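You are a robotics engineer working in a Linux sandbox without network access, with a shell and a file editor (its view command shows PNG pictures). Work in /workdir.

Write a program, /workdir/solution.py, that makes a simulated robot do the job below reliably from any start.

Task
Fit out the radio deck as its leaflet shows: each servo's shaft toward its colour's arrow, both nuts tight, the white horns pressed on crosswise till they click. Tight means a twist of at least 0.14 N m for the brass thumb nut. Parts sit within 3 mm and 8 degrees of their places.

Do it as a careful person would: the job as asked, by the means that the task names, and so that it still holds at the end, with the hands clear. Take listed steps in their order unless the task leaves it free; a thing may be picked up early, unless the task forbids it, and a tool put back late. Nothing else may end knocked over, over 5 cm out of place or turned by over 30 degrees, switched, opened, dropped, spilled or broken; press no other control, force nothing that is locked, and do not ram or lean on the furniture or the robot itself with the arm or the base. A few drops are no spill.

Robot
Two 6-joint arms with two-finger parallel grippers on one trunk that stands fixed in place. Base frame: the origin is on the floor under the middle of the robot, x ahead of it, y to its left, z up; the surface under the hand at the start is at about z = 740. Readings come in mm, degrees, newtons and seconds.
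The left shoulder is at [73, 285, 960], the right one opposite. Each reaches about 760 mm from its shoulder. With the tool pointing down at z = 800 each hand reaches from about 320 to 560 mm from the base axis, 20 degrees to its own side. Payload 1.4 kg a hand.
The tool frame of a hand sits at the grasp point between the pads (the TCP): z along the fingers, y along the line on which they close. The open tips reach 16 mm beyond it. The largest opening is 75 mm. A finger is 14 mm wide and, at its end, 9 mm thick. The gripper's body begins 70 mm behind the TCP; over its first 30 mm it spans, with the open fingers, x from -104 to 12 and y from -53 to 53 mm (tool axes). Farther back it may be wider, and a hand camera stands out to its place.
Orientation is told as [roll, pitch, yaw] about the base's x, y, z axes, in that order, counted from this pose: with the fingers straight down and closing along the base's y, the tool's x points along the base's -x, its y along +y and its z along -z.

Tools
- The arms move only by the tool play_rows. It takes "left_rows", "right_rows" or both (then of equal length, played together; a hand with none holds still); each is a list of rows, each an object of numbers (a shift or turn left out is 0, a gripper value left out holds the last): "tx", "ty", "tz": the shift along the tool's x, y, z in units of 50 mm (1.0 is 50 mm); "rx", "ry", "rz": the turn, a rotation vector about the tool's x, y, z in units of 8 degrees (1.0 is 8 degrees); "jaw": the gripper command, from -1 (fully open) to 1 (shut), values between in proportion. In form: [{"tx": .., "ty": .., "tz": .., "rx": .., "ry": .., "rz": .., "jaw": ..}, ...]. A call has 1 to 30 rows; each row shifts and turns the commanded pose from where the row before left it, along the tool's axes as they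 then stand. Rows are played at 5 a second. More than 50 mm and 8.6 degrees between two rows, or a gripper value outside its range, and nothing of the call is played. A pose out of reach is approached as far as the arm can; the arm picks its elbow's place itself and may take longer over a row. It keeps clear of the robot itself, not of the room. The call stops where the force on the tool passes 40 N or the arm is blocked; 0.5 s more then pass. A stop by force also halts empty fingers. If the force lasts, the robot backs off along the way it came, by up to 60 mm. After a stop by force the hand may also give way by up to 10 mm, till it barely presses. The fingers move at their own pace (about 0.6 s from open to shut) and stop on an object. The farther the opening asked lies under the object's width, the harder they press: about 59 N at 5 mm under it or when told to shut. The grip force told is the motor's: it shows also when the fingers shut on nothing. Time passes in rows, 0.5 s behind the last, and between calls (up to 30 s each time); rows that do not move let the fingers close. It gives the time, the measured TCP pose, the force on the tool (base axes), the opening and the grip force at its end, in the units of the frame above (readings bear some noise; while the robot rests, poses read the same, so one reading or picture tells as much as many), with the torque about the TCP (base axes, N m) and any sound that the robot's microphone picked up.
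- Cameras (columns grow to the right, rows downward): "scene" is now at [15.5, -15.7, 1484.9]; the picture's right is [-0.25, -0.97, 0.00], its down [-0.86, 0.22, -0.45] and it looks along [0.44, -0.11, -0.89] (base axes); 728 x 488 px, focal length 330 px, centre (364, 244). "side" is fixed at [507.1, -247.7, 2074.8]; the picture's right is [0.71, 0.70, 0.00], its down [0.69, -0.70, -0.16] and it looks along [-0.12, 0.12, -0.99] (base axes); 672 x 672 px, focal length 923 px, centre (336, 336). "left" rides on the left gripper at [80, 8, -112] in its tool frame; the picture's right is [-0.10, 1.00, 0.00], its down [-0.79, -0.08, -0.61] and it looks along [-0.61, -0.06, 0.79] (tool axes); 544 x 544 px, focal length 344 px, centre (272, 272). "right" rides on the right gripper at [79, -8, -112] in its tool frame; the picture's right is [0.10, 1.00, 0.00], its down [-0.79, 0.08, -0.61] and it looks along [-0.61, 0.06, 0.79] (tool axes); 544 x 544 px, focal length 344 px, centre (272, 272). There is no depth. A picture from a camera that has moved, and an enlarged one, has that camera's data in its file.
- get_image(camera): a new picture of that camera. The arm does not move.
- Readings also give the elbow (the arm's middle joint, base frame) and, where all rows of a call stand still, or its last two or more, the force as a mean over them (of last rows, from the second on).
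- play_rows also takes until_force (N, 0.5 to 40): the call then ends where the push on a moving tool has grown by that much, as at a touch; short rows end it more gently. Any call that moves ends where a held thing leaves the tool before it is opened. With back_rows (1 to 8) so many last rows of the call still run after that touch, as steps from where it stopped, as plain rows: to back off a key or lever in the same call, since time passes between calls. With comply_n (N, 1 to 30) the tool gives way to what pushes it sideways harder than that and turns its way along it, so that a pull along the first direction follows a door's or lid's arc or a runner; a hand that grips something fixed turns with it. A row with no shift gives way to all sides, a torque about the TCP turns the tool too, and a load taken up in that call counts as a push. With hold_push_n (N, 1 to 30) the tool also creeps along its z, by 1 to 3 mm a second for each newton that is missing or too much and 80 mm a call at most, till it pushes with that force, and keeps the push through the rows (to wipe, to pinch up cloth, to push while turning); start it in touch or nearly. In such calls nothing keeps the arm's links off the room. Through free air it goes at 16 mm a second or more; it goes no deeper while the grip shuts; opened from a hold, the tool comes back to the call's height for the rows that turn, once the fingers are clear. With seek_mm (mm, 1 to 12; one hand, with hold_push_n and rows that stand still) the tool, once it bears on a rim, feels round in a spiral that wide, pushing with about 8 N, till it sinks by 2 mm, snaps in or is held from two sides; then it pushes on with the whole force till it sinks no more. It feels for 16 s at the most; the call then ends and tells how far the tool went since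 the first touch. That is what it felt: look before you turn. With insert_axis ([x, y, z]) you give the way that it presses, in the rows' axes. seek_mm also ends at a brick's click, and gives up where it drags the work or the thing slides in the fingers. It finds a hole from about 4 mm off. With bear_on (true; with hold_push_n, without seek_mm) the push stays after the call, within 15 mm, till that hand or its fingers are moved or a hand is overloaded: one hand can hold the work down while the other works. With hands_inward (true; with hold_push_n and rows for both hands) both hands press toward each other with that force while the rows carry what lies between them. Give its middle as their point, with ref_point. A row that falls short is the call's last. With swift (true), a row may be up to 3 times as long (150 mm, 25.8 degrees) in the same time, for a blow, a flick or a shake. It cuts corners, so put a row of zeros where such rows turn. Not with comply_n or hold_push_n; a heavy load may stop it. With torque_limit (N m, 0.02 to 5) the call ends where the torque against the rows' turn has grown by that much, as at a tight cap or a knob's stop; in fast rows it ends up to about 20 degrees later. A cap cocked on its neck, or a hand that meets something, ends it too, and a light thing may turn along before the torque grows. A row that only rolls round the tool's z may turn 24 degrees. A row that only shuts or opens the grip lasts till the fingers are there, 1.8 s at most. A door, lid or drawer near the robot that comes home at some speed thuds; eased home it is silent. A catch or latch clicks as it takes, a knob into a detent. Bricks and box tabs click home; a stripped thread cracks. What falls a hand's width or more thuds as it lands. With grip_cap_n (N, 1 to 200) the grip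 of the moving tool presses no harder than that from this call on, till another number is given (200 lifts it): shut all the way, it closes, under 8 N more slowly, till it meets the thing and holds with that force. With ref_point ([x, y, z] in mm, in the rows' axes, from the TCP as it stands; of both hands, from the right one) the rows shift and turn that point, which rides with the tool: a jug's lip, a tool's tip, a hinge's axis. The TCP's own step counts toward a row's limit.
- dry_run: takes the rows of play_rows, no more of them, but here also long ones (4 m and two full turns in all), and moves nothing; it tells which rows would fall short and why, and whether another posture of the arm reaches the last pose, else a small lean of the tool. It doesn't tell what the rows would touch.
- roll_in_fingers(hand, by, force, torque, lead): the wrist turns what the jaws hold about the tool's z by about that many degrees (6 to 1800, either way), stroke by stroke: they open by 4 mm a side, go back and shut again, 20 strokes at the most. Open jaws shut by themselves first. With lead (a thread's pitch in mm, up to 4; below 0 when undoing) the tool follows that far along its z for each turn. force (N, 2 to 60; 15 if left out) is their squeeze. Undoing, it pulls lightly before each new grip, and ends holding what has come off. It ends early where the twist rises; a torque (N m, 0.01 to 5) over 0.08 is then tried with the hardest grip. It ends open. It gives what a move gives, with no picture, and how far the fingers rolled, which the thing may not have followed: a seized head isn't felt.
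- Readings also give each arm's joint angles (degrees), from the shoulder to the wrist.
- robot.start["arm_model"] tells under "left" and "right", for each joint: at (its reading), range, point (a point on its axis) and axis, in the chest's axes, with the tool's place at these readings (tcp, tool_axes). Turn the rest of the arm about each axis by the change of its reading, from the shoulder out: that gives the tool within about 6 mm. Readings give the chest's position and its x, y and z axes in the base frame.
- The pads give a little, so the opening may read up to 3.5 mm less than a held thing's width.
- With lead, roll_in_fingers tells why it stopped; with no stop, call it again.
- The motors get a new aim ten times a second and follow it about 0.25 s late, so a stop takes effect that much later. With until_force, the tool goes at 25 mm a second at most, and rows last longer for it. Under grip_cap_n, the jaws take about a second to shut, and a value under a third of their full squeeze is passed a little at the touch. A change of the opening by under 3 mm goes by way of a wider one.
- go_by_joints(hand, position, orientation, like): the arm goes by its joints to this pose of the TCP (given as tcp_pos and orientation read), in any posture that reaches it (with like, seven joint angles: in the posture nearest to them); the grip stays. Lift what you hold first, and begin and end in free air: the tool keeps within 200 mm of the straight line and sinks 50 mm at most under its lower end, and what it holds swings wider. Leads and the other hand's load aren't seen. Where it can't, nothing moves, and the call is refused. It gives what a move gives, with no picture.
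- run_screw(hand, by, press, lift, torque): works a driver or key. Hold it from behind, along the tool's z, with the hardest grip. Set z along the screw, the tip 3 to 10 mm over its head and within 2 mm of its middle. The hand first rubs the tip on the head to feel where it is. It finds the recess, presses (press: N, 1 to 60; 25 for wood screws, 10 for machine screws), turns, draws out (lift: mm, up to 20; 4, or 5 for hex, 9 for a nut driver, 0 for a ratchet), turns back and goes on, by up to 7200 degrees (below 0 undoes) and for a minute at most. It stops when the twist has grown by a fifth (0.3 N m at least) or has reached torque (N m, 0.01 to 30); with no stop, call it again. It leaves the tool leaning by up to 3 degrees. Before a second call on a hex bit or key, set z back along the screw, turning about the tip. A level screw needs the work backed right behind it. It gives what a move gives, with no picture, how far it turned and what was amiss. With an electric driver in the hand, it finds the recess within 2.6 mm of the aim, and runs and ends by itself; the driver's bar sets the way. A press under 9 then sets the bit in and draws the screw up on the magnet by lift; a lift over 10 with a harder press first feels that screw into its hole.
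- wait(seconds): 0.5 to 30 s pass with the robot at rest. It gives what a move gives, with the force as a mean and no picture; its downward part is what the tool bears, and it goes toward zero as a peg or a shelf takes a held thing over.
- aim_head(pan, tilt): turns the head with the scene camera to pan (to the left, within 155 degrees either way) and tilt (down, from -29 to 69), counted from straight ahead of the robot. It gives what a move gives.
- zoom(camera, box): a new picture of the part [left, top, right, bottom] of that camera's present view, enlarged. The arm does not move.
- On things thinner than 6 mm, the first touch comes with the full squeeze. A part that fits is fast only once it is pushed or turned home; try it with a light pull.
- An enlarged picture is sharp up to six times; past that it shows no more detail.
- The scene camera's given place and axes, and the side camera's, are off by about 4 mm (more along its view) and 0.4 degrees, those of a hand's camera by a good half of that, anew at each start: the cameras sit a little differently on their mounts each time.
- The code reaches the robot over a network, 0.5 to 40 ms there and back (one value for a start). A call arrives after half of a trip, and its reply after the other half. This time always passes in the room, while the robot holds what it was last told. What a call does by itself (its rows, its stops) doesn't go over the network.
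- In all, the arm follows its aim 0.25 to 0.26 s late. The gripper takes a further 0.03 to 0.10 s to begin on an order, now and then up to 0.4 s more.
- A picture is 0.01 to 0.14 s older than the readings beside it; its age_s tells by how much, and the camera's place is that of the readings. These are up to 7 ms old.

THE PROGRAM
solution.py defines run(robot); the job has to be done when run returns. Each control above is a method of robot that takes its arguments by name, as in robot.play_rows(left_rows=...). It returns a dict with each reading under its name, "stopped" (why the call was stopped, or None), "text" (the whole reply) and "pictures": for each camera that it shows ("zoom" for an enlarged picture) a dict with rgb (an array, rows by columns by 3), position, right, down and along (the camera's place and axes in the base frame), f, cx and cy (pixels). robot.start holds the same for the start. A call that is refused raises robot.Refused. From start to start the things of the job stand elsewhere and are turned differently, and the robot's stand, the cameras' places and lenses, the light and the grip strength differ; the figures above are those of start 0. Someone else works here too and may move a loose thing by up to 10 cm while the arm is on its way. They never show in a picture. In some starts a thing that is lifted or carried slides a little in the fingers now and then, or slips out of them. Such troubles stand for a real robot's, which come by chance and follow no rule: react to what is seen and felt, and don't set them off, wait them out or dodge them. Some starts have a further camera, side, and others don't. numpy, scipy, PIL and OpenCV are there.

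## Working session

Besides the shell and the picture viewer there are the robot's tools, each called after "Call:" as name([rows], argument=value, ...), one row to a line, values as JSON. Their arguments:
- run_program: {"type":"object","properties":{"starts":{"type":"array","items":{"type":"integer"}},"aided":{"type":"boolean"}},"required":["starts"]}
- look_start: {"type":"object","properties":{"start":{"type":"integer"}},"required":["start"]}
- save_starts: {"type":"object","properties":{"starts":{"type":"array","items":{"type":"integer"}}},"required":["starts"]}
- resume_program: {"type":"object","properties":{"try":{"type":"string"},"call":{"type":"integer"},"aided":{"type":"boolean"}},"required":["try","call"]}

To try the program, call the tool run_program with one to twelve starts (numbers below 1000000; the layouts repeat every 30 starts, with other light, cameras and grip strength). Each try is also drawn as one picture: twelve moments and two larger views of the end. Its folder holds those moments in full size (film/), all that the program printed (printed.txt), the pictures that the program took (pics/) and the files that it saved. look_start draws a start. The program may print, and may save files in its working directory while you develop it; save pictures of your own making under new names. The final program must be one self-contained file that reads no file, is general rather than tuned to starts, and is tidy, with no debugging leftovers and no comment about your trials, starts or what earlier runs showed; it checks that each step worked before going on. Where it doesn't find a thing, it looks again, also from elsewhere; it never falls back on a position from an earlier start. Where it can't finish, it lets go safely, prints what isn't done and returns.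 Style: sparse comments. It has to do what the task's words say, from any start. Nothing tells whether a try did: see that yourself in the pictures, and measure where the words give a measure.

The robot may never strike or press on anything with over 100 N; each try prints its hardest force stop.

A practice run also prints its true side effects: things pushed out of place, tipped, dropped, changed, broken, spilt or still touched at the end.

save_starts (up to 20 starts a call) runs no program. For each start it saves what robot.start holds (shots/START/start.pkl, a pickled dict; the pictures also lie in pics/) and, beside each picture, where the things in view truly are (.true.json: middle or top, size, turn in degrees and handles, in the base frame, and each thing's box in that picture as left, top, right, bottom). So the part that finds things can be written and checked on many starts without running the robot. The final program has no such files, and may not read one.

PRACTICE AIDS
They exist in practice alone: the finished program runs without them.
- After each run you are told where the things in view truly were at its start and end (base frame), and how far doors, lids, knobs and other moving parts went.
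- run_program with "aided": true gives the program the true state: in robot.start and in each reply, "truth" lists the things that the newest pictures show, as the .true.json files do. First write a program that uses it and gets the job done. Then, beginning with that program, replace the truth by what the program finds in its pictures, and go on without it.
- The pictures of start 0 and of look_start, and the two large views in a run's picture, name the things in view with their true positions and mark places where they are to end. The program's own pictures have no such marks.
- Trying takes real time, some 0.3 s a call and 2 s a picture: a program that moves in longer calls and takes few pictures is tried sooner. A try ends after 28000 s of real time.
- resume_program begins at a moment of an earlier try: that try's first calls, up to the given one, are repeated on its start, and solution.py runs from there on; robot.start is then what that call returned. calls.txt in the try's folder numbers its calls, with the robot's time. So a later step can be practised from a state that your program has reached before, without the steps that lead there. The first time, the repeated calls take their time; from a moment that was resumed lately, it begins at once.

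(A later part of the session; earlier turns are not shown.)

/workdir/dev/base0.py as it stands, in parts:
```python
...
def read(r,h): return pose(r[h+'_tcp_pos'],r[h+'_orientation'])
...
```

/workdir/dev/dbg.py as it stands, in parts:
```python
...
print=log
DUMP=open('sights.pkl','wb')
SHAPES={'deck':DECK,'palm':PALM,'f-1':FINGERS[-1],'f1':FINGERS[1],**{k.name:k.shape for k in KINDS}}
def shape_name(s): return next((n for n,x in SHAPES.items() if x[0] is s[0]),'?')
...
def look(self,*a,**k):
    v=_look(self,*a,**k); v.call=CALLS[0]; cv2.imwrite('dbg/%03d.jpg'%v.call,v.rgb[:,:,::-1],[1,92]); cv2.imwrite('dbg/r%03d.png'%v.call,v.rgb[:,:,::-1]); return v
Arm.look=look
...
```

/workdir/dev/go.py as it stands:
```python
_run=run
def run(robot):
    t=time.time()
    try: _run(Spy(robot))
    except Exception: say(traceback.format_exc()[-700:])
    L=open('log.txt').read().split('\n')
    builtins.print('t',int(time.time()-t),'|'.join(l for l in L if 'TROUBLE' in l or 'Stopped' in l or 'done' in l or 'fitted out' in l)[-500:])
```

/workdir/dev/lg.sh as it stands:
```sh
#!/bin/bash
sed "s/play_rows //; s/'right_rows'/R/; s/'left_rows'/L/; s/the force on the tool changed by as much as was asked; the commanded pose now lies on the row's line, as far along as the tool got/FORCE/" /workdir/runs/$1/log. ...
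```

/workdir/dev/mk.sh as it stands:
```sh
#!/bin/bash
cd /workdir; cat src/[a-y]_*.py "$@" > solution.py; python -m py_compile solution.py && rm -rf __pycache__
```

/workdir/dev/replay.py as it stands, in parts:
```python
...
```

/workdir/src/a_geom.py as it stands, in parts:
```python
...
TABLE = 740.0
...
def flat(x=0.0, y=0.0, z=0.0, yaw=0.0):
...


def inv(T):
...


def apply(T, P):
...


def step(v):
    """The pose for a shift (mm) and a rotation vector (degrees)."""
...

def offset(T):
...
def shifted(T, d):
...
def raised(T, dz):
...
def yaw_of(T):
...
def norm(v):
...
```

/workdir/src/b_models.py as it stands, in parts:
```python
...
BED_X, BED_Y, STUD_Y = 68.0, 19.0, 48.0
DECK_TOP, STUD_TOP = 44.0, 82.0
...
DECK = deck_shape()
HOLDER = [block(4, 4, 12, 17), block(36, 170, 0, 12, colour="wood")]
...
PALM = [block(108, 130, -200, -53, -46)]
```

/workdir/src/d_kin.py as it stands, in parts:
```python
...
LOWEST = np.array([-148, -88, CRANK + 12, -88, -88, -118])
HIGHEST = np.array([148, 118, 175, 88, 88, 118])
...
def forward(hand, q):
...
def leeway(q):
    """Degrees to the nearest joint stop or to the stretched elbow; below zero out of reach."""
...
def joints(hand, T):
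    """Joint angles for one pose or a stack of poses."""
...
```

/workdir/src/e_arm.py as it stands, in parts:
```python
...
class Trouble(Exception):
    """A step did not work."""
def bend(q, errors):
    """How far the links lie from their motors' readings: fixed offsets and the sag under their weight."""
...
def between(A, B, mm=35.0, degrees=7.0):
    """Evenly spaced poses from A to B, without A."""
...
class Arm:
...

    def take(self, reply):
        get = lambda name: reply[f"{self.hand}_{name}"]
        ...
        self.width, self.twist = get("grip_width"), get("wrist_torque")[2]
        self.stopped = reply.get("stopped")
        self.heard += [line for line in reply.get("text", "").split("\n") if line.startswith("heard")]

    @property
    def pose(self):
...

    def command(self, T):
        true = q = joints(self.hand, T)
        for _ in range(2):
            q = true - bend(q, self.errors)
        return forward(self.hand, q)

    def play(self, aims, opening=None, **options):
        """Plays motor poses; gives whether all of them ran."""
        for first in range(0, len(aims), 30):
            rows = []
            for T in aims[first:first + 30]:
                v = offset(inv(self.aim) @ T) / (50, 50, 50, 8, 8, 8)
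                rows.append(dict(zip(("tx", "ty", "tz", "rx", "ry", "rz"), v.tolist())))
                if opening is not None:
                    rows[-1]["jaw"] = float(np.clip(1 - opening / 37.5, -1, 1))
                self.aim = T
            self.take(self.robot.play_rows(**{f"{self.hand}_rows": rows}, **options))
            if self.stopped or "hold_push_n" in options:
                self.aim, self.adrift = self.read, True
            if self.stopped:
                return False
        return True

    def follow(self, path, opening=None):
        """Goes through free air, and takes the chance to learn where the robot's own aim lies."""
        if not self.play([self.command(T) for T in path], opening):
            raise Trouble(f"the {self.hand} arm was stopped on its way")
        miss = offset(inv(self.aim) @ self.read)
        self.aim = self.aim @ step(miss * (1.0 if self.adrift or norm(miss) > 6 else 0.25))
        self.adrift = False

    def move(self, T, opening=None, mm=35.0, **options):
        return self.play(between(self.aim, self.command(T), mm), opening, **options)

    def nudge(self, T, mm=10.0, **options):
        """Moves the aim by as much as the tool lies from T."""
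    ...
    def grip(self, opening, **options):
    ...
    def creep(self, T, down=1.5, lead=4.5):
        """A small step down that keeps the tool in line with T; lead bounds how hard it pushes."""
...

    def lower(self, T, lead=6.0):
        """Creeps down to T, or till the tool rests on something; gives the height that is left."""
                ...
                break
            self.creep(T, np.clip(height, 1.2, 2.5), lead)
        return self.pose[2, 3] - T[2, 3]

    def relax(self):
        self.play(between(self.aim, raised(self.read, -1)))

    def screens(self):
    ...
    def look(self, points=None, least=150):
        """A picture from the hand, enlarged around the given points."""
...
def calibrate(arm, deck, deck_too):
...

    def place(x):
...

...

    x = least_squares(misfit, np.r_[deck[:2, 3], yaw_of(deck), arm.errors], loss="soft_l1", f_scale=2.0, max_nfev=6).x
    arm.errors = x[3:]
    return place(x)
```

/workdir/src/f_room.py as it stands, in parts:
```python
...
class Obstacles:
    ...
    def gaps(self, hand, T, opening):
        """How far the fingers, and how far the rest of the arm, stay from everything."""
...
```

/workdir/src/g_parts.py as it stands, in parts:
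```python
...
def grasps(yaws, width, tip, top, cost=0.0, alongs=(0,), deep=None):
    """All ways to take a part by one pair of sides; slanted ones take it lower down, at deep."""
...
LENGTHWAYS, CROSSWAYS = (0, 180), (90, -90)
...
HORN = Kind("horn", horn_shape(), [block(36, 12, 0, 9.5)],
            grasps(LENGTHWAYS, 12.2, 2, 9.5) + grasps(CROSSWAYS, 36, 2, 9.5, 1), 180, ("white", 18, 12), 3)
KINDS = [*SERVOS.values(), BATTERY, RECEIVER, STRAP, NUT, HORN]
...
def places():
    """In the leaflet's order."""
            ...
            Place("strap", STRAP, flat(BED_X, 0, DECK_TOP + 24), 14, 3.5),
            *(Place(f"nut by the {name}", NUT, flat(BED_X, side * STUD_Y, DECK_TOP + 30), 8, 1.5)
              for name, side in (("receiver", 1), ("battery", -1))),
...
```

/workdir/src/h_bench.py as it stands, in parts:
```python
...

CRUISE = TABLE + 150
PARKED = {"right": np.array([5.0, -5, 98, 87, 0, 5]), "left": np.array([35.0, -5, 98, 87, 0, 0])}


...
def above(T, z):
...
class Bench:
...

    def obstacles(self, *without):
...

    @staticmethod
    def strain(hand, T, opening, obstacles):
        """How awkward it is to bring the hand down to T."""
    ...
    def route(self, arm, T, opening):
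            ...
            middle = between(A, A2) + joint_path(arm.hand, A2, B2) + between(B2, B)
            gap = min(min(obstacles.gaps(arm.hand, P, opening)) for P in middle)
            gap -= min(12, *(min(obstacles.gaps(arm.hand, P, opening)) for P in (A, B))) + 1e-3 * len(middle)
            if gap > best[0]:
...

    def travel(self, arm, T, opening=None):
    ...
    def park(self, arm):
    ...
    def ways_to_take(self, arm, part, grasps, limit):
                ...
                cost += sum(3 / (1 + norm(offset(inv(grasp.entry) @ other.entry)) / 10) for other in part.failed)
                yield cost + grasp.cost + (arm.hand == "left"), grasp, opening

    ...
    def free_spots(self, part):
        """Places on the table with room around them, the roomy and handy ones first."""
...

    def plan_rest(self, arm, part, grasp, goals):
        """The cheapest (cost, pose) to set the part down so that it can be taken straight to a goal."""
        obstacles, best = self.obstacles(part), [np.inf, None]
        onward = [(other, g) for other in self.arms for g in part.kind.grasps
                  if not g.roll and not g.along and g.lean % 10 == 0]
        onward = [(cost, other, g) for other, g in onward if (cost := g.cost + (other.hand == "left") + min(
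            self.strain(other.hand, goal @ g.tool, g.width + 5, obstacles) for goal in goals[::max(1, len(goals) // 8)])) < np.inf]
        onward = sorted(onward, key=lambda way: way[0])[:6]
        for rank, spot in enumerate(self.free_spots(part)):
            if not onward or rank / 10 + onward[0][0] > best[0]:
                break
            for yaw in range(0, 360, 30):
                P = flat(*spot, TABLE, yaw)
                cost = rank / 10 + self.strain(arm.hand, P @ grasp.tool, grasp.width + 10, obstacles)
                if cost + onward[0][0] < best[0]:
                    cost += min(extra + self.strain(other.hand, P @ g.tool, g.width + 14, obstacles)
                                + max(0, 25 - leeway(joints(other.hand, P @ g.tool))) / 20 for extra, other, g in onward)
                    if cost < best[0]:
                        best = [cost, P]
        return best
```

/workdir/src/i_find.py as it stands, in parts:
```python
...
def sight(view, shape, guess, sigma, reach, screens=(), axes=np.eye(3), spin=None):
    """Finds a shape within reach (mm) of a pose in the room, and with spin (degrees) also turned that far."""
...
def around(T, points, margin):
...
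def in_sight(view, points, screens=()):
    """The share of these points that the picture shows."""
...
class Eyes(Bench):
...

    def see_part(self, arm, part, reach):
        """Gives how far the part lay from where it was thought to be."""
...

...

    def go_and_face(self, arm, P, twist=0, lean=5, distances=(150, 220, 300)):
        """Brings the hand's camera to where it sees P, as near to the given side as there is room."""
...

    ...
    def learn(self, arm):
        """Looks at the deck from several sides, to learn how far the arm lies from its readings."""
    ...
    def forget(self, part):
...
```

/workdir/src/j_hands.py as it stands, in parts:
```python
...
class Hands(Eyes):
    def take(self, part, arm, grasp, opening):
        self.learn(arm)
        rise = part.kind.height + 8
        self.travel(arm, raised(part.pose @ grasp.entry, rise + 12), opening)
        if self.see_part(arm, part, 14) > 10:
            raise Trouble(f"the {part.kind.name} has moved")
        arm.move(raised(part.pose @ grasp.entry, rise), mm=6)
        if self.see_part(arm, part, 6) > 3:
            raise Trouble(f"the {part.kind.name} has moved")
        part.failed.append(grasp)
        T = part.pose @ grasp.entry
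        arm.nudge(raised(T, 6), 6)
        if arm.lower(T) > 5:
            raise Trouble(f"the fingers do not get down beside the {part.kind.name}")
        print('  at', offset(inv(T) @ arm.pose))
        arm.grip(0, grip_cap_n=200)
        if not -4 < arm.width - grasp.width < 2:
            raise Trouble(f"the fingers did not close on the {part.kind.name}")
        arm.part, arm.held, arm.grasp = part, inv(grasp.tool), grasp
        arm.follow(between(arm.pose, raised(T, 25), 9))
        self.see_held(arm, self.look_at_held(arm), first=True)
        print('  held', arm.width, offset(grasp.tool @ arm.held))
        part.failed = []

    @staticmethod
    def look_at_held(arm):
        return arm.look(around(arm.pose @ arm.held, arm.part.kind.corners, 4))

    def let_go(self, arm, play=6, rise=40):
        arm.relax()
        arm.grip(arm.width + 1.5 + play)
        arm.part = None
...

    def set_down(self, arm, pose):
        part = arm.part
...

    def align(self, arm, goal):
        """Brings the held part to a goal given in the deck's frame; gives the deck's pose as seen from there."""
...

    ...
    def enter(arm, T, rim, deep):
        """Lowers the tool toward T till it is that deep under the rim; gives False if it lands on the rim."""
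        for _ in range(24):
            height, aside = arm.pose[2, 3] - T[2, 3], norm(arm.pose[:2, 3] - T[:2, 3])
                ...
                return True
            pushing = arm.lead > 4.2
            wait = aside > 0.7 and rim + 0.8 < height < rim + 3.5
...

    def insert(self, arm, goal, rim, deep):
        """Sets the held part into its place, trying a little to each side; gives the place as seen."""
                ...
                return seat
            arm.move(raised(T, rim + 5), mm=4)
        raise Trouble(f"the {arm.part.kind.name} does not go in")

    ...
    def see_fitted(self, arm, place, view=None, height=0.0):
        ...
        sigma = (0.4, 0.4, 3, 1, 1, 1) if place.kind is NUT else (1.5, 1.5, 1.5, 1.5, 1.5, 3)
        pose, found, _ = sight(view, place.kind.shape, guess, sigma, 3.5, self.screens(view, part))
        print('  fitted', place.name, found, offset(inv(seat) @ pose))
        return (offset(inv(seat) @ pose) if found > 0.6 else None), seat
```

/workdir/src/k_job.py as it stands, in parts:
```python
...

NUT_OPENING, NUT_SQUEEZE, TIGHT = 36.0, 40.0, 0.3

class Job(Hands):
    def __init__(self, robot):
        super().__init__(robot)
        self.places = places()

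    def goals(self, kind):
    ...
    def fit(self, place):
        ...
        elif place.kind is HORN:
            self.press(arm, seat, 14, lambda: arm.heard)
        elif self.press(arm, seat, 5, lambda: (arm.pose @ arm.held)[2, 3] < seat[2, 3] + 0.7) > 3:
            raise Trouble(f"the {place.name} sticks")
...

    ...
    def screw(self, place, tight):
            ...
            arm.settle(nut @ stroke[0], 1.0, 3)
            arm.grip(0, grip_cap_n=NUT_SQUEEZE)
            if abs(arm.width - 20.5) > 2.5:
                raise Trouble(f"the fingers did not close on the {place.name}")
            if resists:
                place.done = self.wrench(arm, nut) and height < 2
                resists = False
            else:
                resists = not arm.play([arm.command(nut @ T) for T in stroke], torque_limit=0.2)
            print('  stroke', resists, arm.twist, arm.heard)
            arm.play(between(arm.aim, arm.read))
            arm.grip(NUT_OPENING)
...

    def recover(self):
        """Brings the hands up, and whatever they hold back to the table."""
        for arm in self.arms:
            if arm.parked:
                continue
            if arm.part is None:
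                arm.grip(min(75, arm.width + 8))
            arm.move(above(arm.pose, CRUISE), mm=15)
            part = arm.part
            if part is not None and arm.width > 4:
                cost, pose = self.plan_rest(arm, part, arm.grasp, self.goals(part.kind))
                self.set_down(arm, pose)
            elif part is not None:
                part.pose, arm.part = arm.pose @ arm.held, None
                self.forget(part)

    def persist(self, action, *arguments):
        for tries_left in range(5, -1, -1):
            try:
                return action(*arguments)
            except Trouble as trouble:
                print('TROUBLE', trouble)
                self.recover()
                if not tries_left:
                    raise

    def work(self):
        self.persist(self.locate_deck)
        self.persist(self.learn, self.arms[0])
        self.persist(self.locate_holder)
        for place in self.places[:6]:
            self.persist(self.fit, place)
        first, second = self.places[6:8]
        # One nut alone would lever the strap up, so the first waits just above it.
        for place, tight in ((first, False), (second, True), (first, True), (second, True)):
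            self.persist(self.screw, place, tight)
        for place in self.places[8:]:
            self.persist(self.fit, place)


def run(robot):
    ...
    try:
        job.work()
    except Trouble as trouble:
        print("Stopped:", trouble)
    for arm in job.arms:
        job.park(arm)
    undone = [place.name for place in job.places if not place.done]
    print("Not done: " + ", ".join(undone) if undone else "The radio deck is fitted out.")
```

View /workdir/runs/021_start2/film.png

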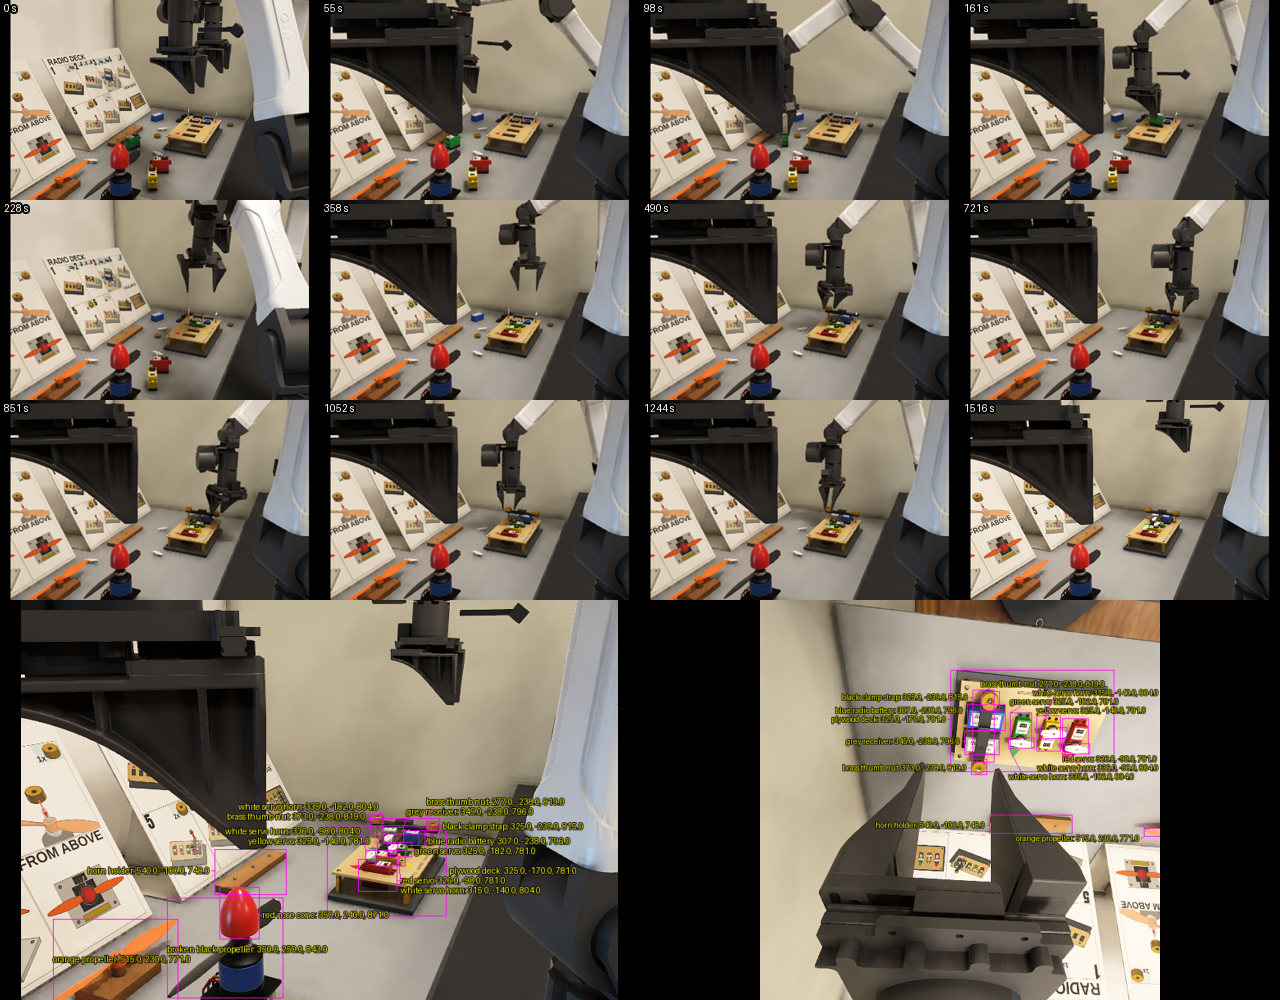

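```bash
cd /workdir; dev/lg.sh 021_start1 120 | awk '$1<=42' | sed 's/  */ /g; s/sight//' | awk '{printf "%s;", $0}'; echo; echo; dev/lg.sh 020_start8 120 | sed 's/  */ /g; s/sight//'
```

```text
1  deck 0.93 [-1.3 -2.8 -2. -4.6 0.3 -0.5];5  deck 0.08 [ 6.8 -9.6 5.7 -0.5 -3.8 3.9];5  deck 0.96 [28.2 21.3 9. -3. -2.9 -0.2];7  deck 0.26 [ 2.7 -0.8 1.4 0.2 0.4 -0.9];7  deck 0.28 [ 1.8 29. -0.8 8.3 0.9 -6.4];8  deck 0.98 [ 2.4 -1.9 3. -1.3 -0.5 0.2];10  deck 0.21 [ 5.7 -0.1 -6. 0.1 -4.7 2.6];10  deck 0.37 [ -4.5 -23.2 -4.6 -6.7 5. 5. ];11  deck 0.96 [-16.9 10. -24. -3.8 -0.4 1.6];13  deck 0.98 [-10.8 0.9 10.1 -2.1 0.9 0.1];15  deck 0.97 [-3.2 3. 16. -3. 0.7 -0.1];17  ? 0.96 [ 12.8 17.2 -12.8 -0.7 1.2 4.5];20  yellow servo 0.14 [-10.4 -5.3 -0.3 -0.6 -0.3 -76.6];21  yellow servo 0.93 [26.3 16.4 -0.6 -0.3 -0.3 82.6];22  red servo 0.79 [ 8.9 20. 0.7 -0.3 0.2 36.4];23  battery 1.00 [ 13.5 -3.3 -1.7 0.6 -0.8 -80.1];24  receiver 0.21 [-15.6 -13.5 -0.1 -0.2 0.1 -56.1];25  receiver 0.31 [-5.2 -0.8 -0. -0.2 0.9 21.5];26  strap 0.92 [ 19.5 3.1 -0.2 -0.1 -0. -83.7];27  nut 0.99 [ 2.1 -0.1 -2. 0.1 0.1 -7.7];28  nut 0.94 [ 4.2 0.7 -0.2 0.1 0.7 -7.1];29  horn 1.00 [ 0.5 0.8 -1.2 -0. 0.7 -65.5];30  horn 0.41 [ 2.6 8.5 0.5 0.1 -0.6 27.8];30  horn 0.39 [ 6.3 3.8 0.1 0.1 -0. 47. ];31  horn 0.23 [ 7.4 10.7 -0.5 0.1 0. -64.4];34  red servo 0.92 [13.9 7.5 -5.6 -0.2 1. 35.9];35  receiver 0.18 [ 13.8 -6.1 -1.3 0. -0.3 -36.2];36  receiver 0.96 [ 6.1 -7.2 -5.1 -0.9 2.5 -51.8];37  horn 0.99 [ 1.3 3.2 -2.9 -1.2 2. 63.2];38  horn 0.19 [12.7 11.9 0.3 -0. 0. 93. ];38  horn 0.19 [ 12.4 11.8 0.3 -0. -0. -87.2];41  green servo 0.95 [ 4.2 28.7 -6.5 -1. 1.4 -4.1];42  horn 1.00 [-0.7 3.6 -7.6 -0.2 0.8 63.6];42 == plan green servo 2.9385199374787425 ('right', 20, 20, 34);

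1  deck 0.98 [ 0.9 -3.5 -3.4 -4.2 -1.8 0. ]
1 deck [ 278.6 -154.6 740. 0. 0. -86.6]
5  deck 0.21 [ 3.8 6.9 -8.2 -1.8 2.3 0.9]
5  deck 0.96 [13.4 37.8 10.3 -1.4 -3.3 -0.5]
7  deck 0.08 [ 2.6 1.4 4.7 -0.9 0.8 1.1]
7  deck 0.47 [16.8 28.1 0.4 0.8 -2.9 -2.1]
7 TROUBLE the deck is not where it was
```

```bash
cd /workdir; python - <<'E'
def sub(path,*pairs):
    s=open(path).read()
    for a,b in pairs:
        assert a in s,(path,a)
        s=s.replace(a,b)
    open(path,'w').write(s)
def cut(path,a,b,new):
    s=open(path).read(); i=s.index(a); j=s.index(b,i) if b else len(s)
    open(path,'w').write(s[:i]+new+s[j:])
open('dev/ed.py','w').write('''def sub(path,*pairs):
    path='/workdir/src/'+path if '/' not in path else path
    s=open(path).read()
    for a,b in pairs:
        assert a in s,(path,a)
        s=s.replace(a,b)
    open(path,'w').write(s)
def cut(path,a,b,new):
    path='/workdir/src/'+path if '/' not in path else path
    s=open(path).read(); i=s.index(a); j=s.index(b,i) if b else len(s)
    open(path,'w').write(s[:i]+new+s[j:])
''')
cut('src/e_arm.py','    def command(','    def move(','''    def command(self, T):
        true = q = joints(self.hand, T)
        for _ in range(2):
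            q = true - bend(q, self.errors)
        return forward(self.hand, np.clip(q, LOWEST + (1, 1, -4, 1, 1, 1), HIGHEST - 1))

    def play(self, aims, opening=None, **options):
        """Plays motor poses; gives whether all of them ran."""
        aims = [T for A, B in zip([self.aim] + aims, aims) for T in between(A, B, 48, 8.4)]
        for first in range(0, len(aims), 30):
            rows = []
            for T in aims[first:first + 30]:
                v = offset(inv(self.aim) @ T) / (50, 50, 50, 8, 8, 8)
                rows.append(dict(zip(("tx", "ty", "tz", "rx", "ry", "rz"), v.tolist())))
                if opening is not None:
                    rows[-1]["jaw"] = float(np.clip(1 - opening / 37.5, -1, 1))
                self.aim = T
            self.take(self.robot.play_rows(**{f"{self.hand}_rows": rows}, **options))
            if self.stopped:
                self.aim, self.adrift = self.read, True
                return False
        return True

    def follow(self, path, opening=None):
        """Goes through free air, and takes the chance to learn where the robot's own aim lies."""
        if not self.play([self.command(T) for T in path], opening):
            raise Trouble(f"the {self.hand} arm was stopped on its way")
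        miss = offset(inv(self.aim) @ self.read)
        self.aim = self.aim @ step(miss * (1.0 if self.adrift or norm(miss) > 8 else 0.25))
        self.adrift = False

''')
sub('src/e_arm.py',('''        self.stopped = reply.get("stopped")
        self.heard += [line for line in reply.get("text", "").split("\\n") if line.startswith("heard")]
''','''        lines = reply.get("text", "").split("\\n")
        self.stopped = reply.get("stopped") or any("out of reach" in line for line in lines)
        self.heard += [line for line in lines if line.startswith("heard")]
'''),
('def lower(self, T, lead=6.0)','def lower(self, T, lead=9.0)'),
('''            self.creep(T, np.clip(height, 1.2, 2.5), lead)''','''            self.creep(T, np.clip(height + max(0, 2 - self.lead), 1.2, 3), lead)'''),
('self.play(between(self.aim, raised(self.read, -1)))','self.play([raised(self.read, -1)])'),
('''    x = least_squares(misfit, np.r_[deck[:2, 3], yaw_of(deck), arm.errors], loss="soft_l1", f_scale=2.0, max_nfev=6).x
''','''    x = np.r_[deck[:2, 3], yaw_of(deck), arm.errors]
    for loss in ("linear", "soft_l1"):
        x = least_squares(misfit, x, loss=loss, f_scale=2.0, max_nfev=10).x
'''))
sub('src/h_bench.py',('PARKED = {"right": np.array([5.0, -5, 98, 87, 0, 5]), "left": np.array([35.0, -5, 98, 87, 0, 0])}','PARKED = {"right": np.array([5.0, -35, 75, 75, 0, 0]), "left": np.array([25.0, -35, 75, 75, 0, 0])}'),
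('+ (arm.hand == "left")','+ HANDICAP[arm.hand]'),('+ (other.hand == "left")','+ HANDICAP[other.hand]'),
('CRUISE = TABLE + 150\n','CRUISE = TABLE + 150\nHANDICAP = {"right": 0, "left": 3}\n'),
('''            gap = min(min(obstacles.gaps(arm.hand, P, opening)) for P in middle)
''','''            middle = [forward(arm.hand, np.clip(joints(arm.hand, P), LOWEST, HIGHEST)) for P in middle]
            gap = min(min(obstacles.gaps(arm.hand, P, opening)) for P in middle)
'''))
sub('src/g_parts.py',('grasps(LENGTHWAYS, 12.2, 2, 9.5) + grasps(CROSSWAYS, 36, 2, 9.5, 1)','grasps(CROSSWAYS, 36, 2, 9.5) + grasps(LENGTHWAYS, 12.2, 2, 9.5, 2.5)'),
('"red"' if 0 else 'NUT, flat(BED_X, side * STUD_Y, DECK_TOP + 30), 8, 1.5)','NUT, flat(BED_X, side * STUD_Y, DECK_TOP + 30), 8, 1.5)'))
cut('src/i_find.py','    def see_part(','    def go_and_face','''    def see_part(self, arm, part, reach, company=()):
        """Gives the part's pose as seen, and moves it there along with its company."""
        kind = part.kind
        view = arm.look(np.vstack([around(one.pose, one.kind.corners, reach) for one in (part, *company)]))
        pose, found, _ = sight(view, kind.shape, part.pose, (3, 3, 3, 0.7, 0.7, 5), reach, self.screens(view, part),
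                               spin=min(reach, kind.period / 2))
        if found < 0.6:
            self.forget(part)
            raise Trouble(f"the {kind.name} is not where it was")
        shift = pose[:3, 3] - part.pose[:3, 3]
        part.pose = flat(*pose[:2, 3], part.pose[2, 3], yaw_of(pose))
        for other in company:
            guess = shifted(other.pose, shift * (0.5, 0.5, 1))
            if in_sight(view, apply(guess, other.kind.corners)) > 0.6:
                T, found, _ = sight(view, other.kind.shape, guess, (3, 3, 1, 0.7, 0.7, 5), reach, self.screens(view, other), spin=6)
                if found > 0.75:
                    other.pose = flat(*T[:2, 3], other.pose[2, 3], yaw_of(T))
        return flat(*pose[:3, 3], yaw_of(pose))

    def see_held(self, arm, view=None, guesses=()):
        """Between the pads a part mostly slides and swings in their plane."""
        part, axes = arm.part, arm.held[:3, :3].T[:, [2, 0, 1]]
        loose, tight = (2, 2, 0.6, 2, 1, 2), (0.7, 0.7, 0.1, 0.3, 0.1, 1.0)
        found = 0
        if view is not None:
            pose, found, _ = sight(view, part.kind.shape, arm.pose @ arm.held, tight, 3, axes=axes)
        if found < 0.75:
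            view = arm.look(around(arm.pose @ arm.held, part.kind.corners, 8))
            for spin, held in itertools.product((None, 25), (arm.held, *guesses)):
                if found < 0.85:
                    T, share, _ = sight(view, part.kind.shape, arm.pose @ held, loose, 12 if spin else 3, axes=axes, spin=spin)
                    if share > found + 0.03:
                        pose, found = T, share
        if found < 0.55:
            raise Trouble(f"the {part.kind.name} is not in the fingers as it was")
        arm.held, part.pose = inv(arm.pose) @ pose, pose

''')
cut('src/j_hands.py','    def take(','    def let_go','''    def take(self, part, arm, grasp, opening):
        self.learn(arm)
        rise = part.kind.height + 8
        strain = lambda: self.strain(arm.hand, part.pose @ grasp.entry, opening, self.obstacles(part))
        self.travel(arm, raised(part.pose @ grasp.entry, rise + 12), opening)
        planned = strain()
        near = [other for other in self.parts if other is not part and not other.fitted
                and norm(other.pose[:2, 3] - part.pose[:2, 3]) < other.kind.radius + 55]
        first = self.see_part(arm, part, 16, near)
        if strain() > planned + 5:
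            raise Trouble(f"there is less room at the {part.kind.name} than it seemed")
        arm.move(raised(first @ grasp.entry, rise), mm=6)
        seen = self.see_part(arm, part, 6)
        if norm(seen[:2, 3] - first[:2, 3]) > 3.5:
            raise Trouble(f"the {part.kind.name} has moved")
        part.failed.append(grasp)
        T = seen @ grasp.entry
        arm.nudge(raised(T, 6), 6)
        if arm.lower(T) > 5:
            raise Trouble(f"the fingers do not get down beside the {part.kind.name}")
        print('  at', offset(inv(T) @ arm.pose))
        arm.grip(0, grip_cap_n=200)
        if not -4 < arm.width - grasp.width < 2 + abs(grasp.roll) / 6:
            raise Trouble(f"the fingers did not close on the {part.kind.name}")
        arm.part, arm.held, arm.grasp = part, inv(grasp.tool), grasp
        arm.follow(between(arm.pose, raised(T, 25), 9))
        self.see_held(arm, guesses=[inv(grasp.entry)] if grasp.roll else [])
        print('  held', arm.width, offset(grasp.tool @ arm.held))
        part.failed = []

''')
cut('src/j_hands.py','    def set_down','    def align','''    def set_down(self, arm, pose, blind=False):
        part = arm.part
        self.travel(arm, raised(pose @ inv(arm.held), 20))
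        if not blind:
            self.see_held(arm)
        T = pose @ inv(arm.held)
        arm.nudge(raised(T, 7), 5)
        arm.lower(raised(T, -10))
        now = arm.pose @ arm.held
        part.pose = flat(*now[:2, 3], pose[2, 3], yaw_of(now))
        self.let_go(arm, 10)

''')
cut('src/j_hands.py','''            pushing = arm.lead > 4.2''','''    def insert''','''            if arm.lead > (8.5 if height < rim + 2.5 else 11.5):
                break
            wait = aside > 0.8 and rim + 0.8 < height < rim + 3.5
            arm.creep(T, 0.0 if wait else (1.2 if height < rim + 5 else 2.0) + max(0, 1.5 - arm.lead), 12)
        return False

''')
sub('src/j_hands.py',('for _ in range(24):','for _ in range(30):'),
('''3.5, self.screens(view, part))
''','''3.5,
                               self.screens(view, part) + [(DECK[1:2], inv(view.pose) @ seat @ inv(goal))])
'''),
('arm.move(raised(T, rim + 5), mm=4)','arm.move(raised(T, rim + 7), mm=4)'))
sub('src/k_job.py',('self.press(arm, seat, 14, lambda: arm.heard)','self.press(arm, seat, 16, lambda: arm.heard)'),('self.press(arm, seat, 5, lambda','self.press(arm, seat, 10, lambda'),
('NUT_OPENING, NUT_SQUEEZE, TIGHT = 36.0, 40.0, 0.3','NUT_OPENING = 36.0'),
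('arm.grip(0, grip_cap_n=NUT_SQUEEZE)','arm.grip(0, grip_cap_n=200 if resists else 40)'),
('for T in stroke], torque_limit=0.2)','for T in stroke], torque_limit=0.12)'),
('''            if resists:
                place.done = self.wrench(arm, nut) and height < 2
                resists = False
''','''            if resists:
                slowly = [P for A, B in zip(stroke[:8], stroke[1:]) for P in between(nut @ A, nut @ B, 9, 1.6)][:30]
                arm.play([arm.command(T) for T in slowly], torque_limit=0.25)
                place.done, resists = arm.twisted and height < 2, False
'''),
('arm.play(between(arm.aim, arm.read))','arm.play([arm.read])'),
("print('  stroke', resists, arm.twist, arm.heard)","print('  stroke', resists, place.done, arm.twist, arm.heard, arm.stopped)"),
('''                cost, pose = self.plan_rest(arm, part, arm.grasp, self.goals(part.kind))
                self.set_down(arm, pose)
''','''                self.set_down(arm, self.plan_rest(arm, part, arm.grasp, self.goals(part.kind))[1], blind=True)
'''))
cut('src/k_job.py','    @staticmethod\n    def wrench','    def recover','')
E
grep -h "torque_limit" runs/021_start2/log.txt | grep stopped | head -3 | cut -c130-420
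```

```text
02, -0.04] w 20.4 30.0 stopped in row 3 (right hand): the torque grew by the amount asked; the commanded pose is now the measured one
.06, 0.03] w 20.0 29.8 stopped in row 4 (right hand): the torque grew by the amount asked; the commanded pose is now the measured one
-0.12, -0.03] w 19.8 30.1 stopped in row 4 (right hand): the torque grew by the amount asked; the commanded pose is now the measured one
```

```bash
cd /workdir; python - <<'E'
import sys; sys.path.insert(0,'dev')
from ed import *
sub('k_job.py',('arm.twisted and height < 2','"torque" in str(arm.stopped) and height < 2'))
cut('k_job.py','    def persist','    def work','''    def persist(self, action, *arguments):
        for tries_left in range(5, -1, -1):
            try:
                if self.troubled:
                    self.recover()
                return action(*arguments)
            except Trouble as trouble:
                print('TROUBLE', trouble)
                self.troubled = True
                if not tries_left:
                    raise

''')
cut('k_job.py','    def recover','    def persist','''    def recover(self):
        """Brings the hands up, and whatever they hold back to the table."""
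        for arm in self.arms:
            if arm.parked:
                continue
            if arm.part is None:
                arm.grip(min(75, arm.width + 8))
            arm.move(above(arm.pose, CRUISE), mm=15)
            part = arm.part
            if part is not None and arm.width > 4:
                pose = self.plan_rest(arm, part, arm.grasp, self.goals(part.kind))[1]
                self.set_down(arm, pose if pose is not None else self.plan_rest(arm, part, arm.grasp, [])[1], blind=True)
            elif part is not None:
                part.pose, arm.part = arm.pose @ arm.held, None
                self.forget(part)
        self.troubled = False

''')
sub('k_job.py',('self.places = places()','self.places, self.troubled = places(), False'),
('''    try:
        job.work()
    except Trouble as trouble:
        print("Stopped:", trouble)
    for arm in job.arms:
        job.park(arm)
''','''    for stage in (job.work, job.withdraw):
        try:
            stage()
        except Trouble as trouble:
            print("Stopped:", trouble)
'''),
('''            self.persist(self.fit, place)


def run''','''            self.persist(self.fit, place)

    def withdraw(self):
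        for arm in self.arms:
            self.persist(self.park, arm)


def run'''))
cut('h_bench.py','    def plan_rest','','''    def plan_rest(self, arm, part, grasp, goals):
        """The cheapest (cost, pose) to set the part down so that it can be taken again, straight to a goal if given."""
        obstacles, best = self.obstacles(part), [np.inf, None]
        onward = [(other, g) for other in self.arms for g in part.kind.grasps if not (g.roll or g.along or g.lean % 10)]
        onward = [(cost, other, g) for other, g in onward if (cost := g.cost + HANDICAP[other.hand] + min(
            (self.strain(other.hand, goal @ g.tool, g.width + 5, obstacles) for goal in goals[::1 + len(goals) // 9]),
            default=0)) < np.inf]
        onward = sorted(onward, key=lambda way: way[0])[:6]
        for rank, spot in enumerate(self.free_spots(part)):
            if not onward or rank / 10 + onward[0][0] > best[0]:
                break
            for yaw in range(0, 360, 30):
                P = flat(*spot, TABLE, yaw)
                cost = rank / 10 + self.strain(arm.hand, P @ grasp.tool, grasp.width + 10, obstacles)
                if cost + onward[0][0] < best[0]:
                    cost += min(extra + self.strain(other.hand, P @ g.tool, g.width + 14, obstacles)
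                                + max(0, 25 - leeway(joints(other.hand, P @ g.tool))) / 20 for extra, other, g in onward)
                    if cost < best[0]:
                        best = [cost, P]
        return best
''')
sub('dev/dbg.py',("v.call=CALLS[0];","v.call=CALLS[0]; pickle.dump((v.call,self.hand,self.q,self.mount,self.errors),LOOKS); LOOKS.flush();"),("DUMP=open(","LOOKS=open('looks.pkl','wb'); DUMP=open("),("'palm':PALM,","'holder':HOLDER,'palm':PALM,"))
sub('dev/replay.py',("'palm':PALM,","'holder':HOLDER,'palm':PALM,"))
sub('dev/go.py',("[-500:]","[-330:].replace('TROUBLE the ','')"))
E
dev/mk.sh dev/dbg.py dev/go.py
```

```text
(no output)
```

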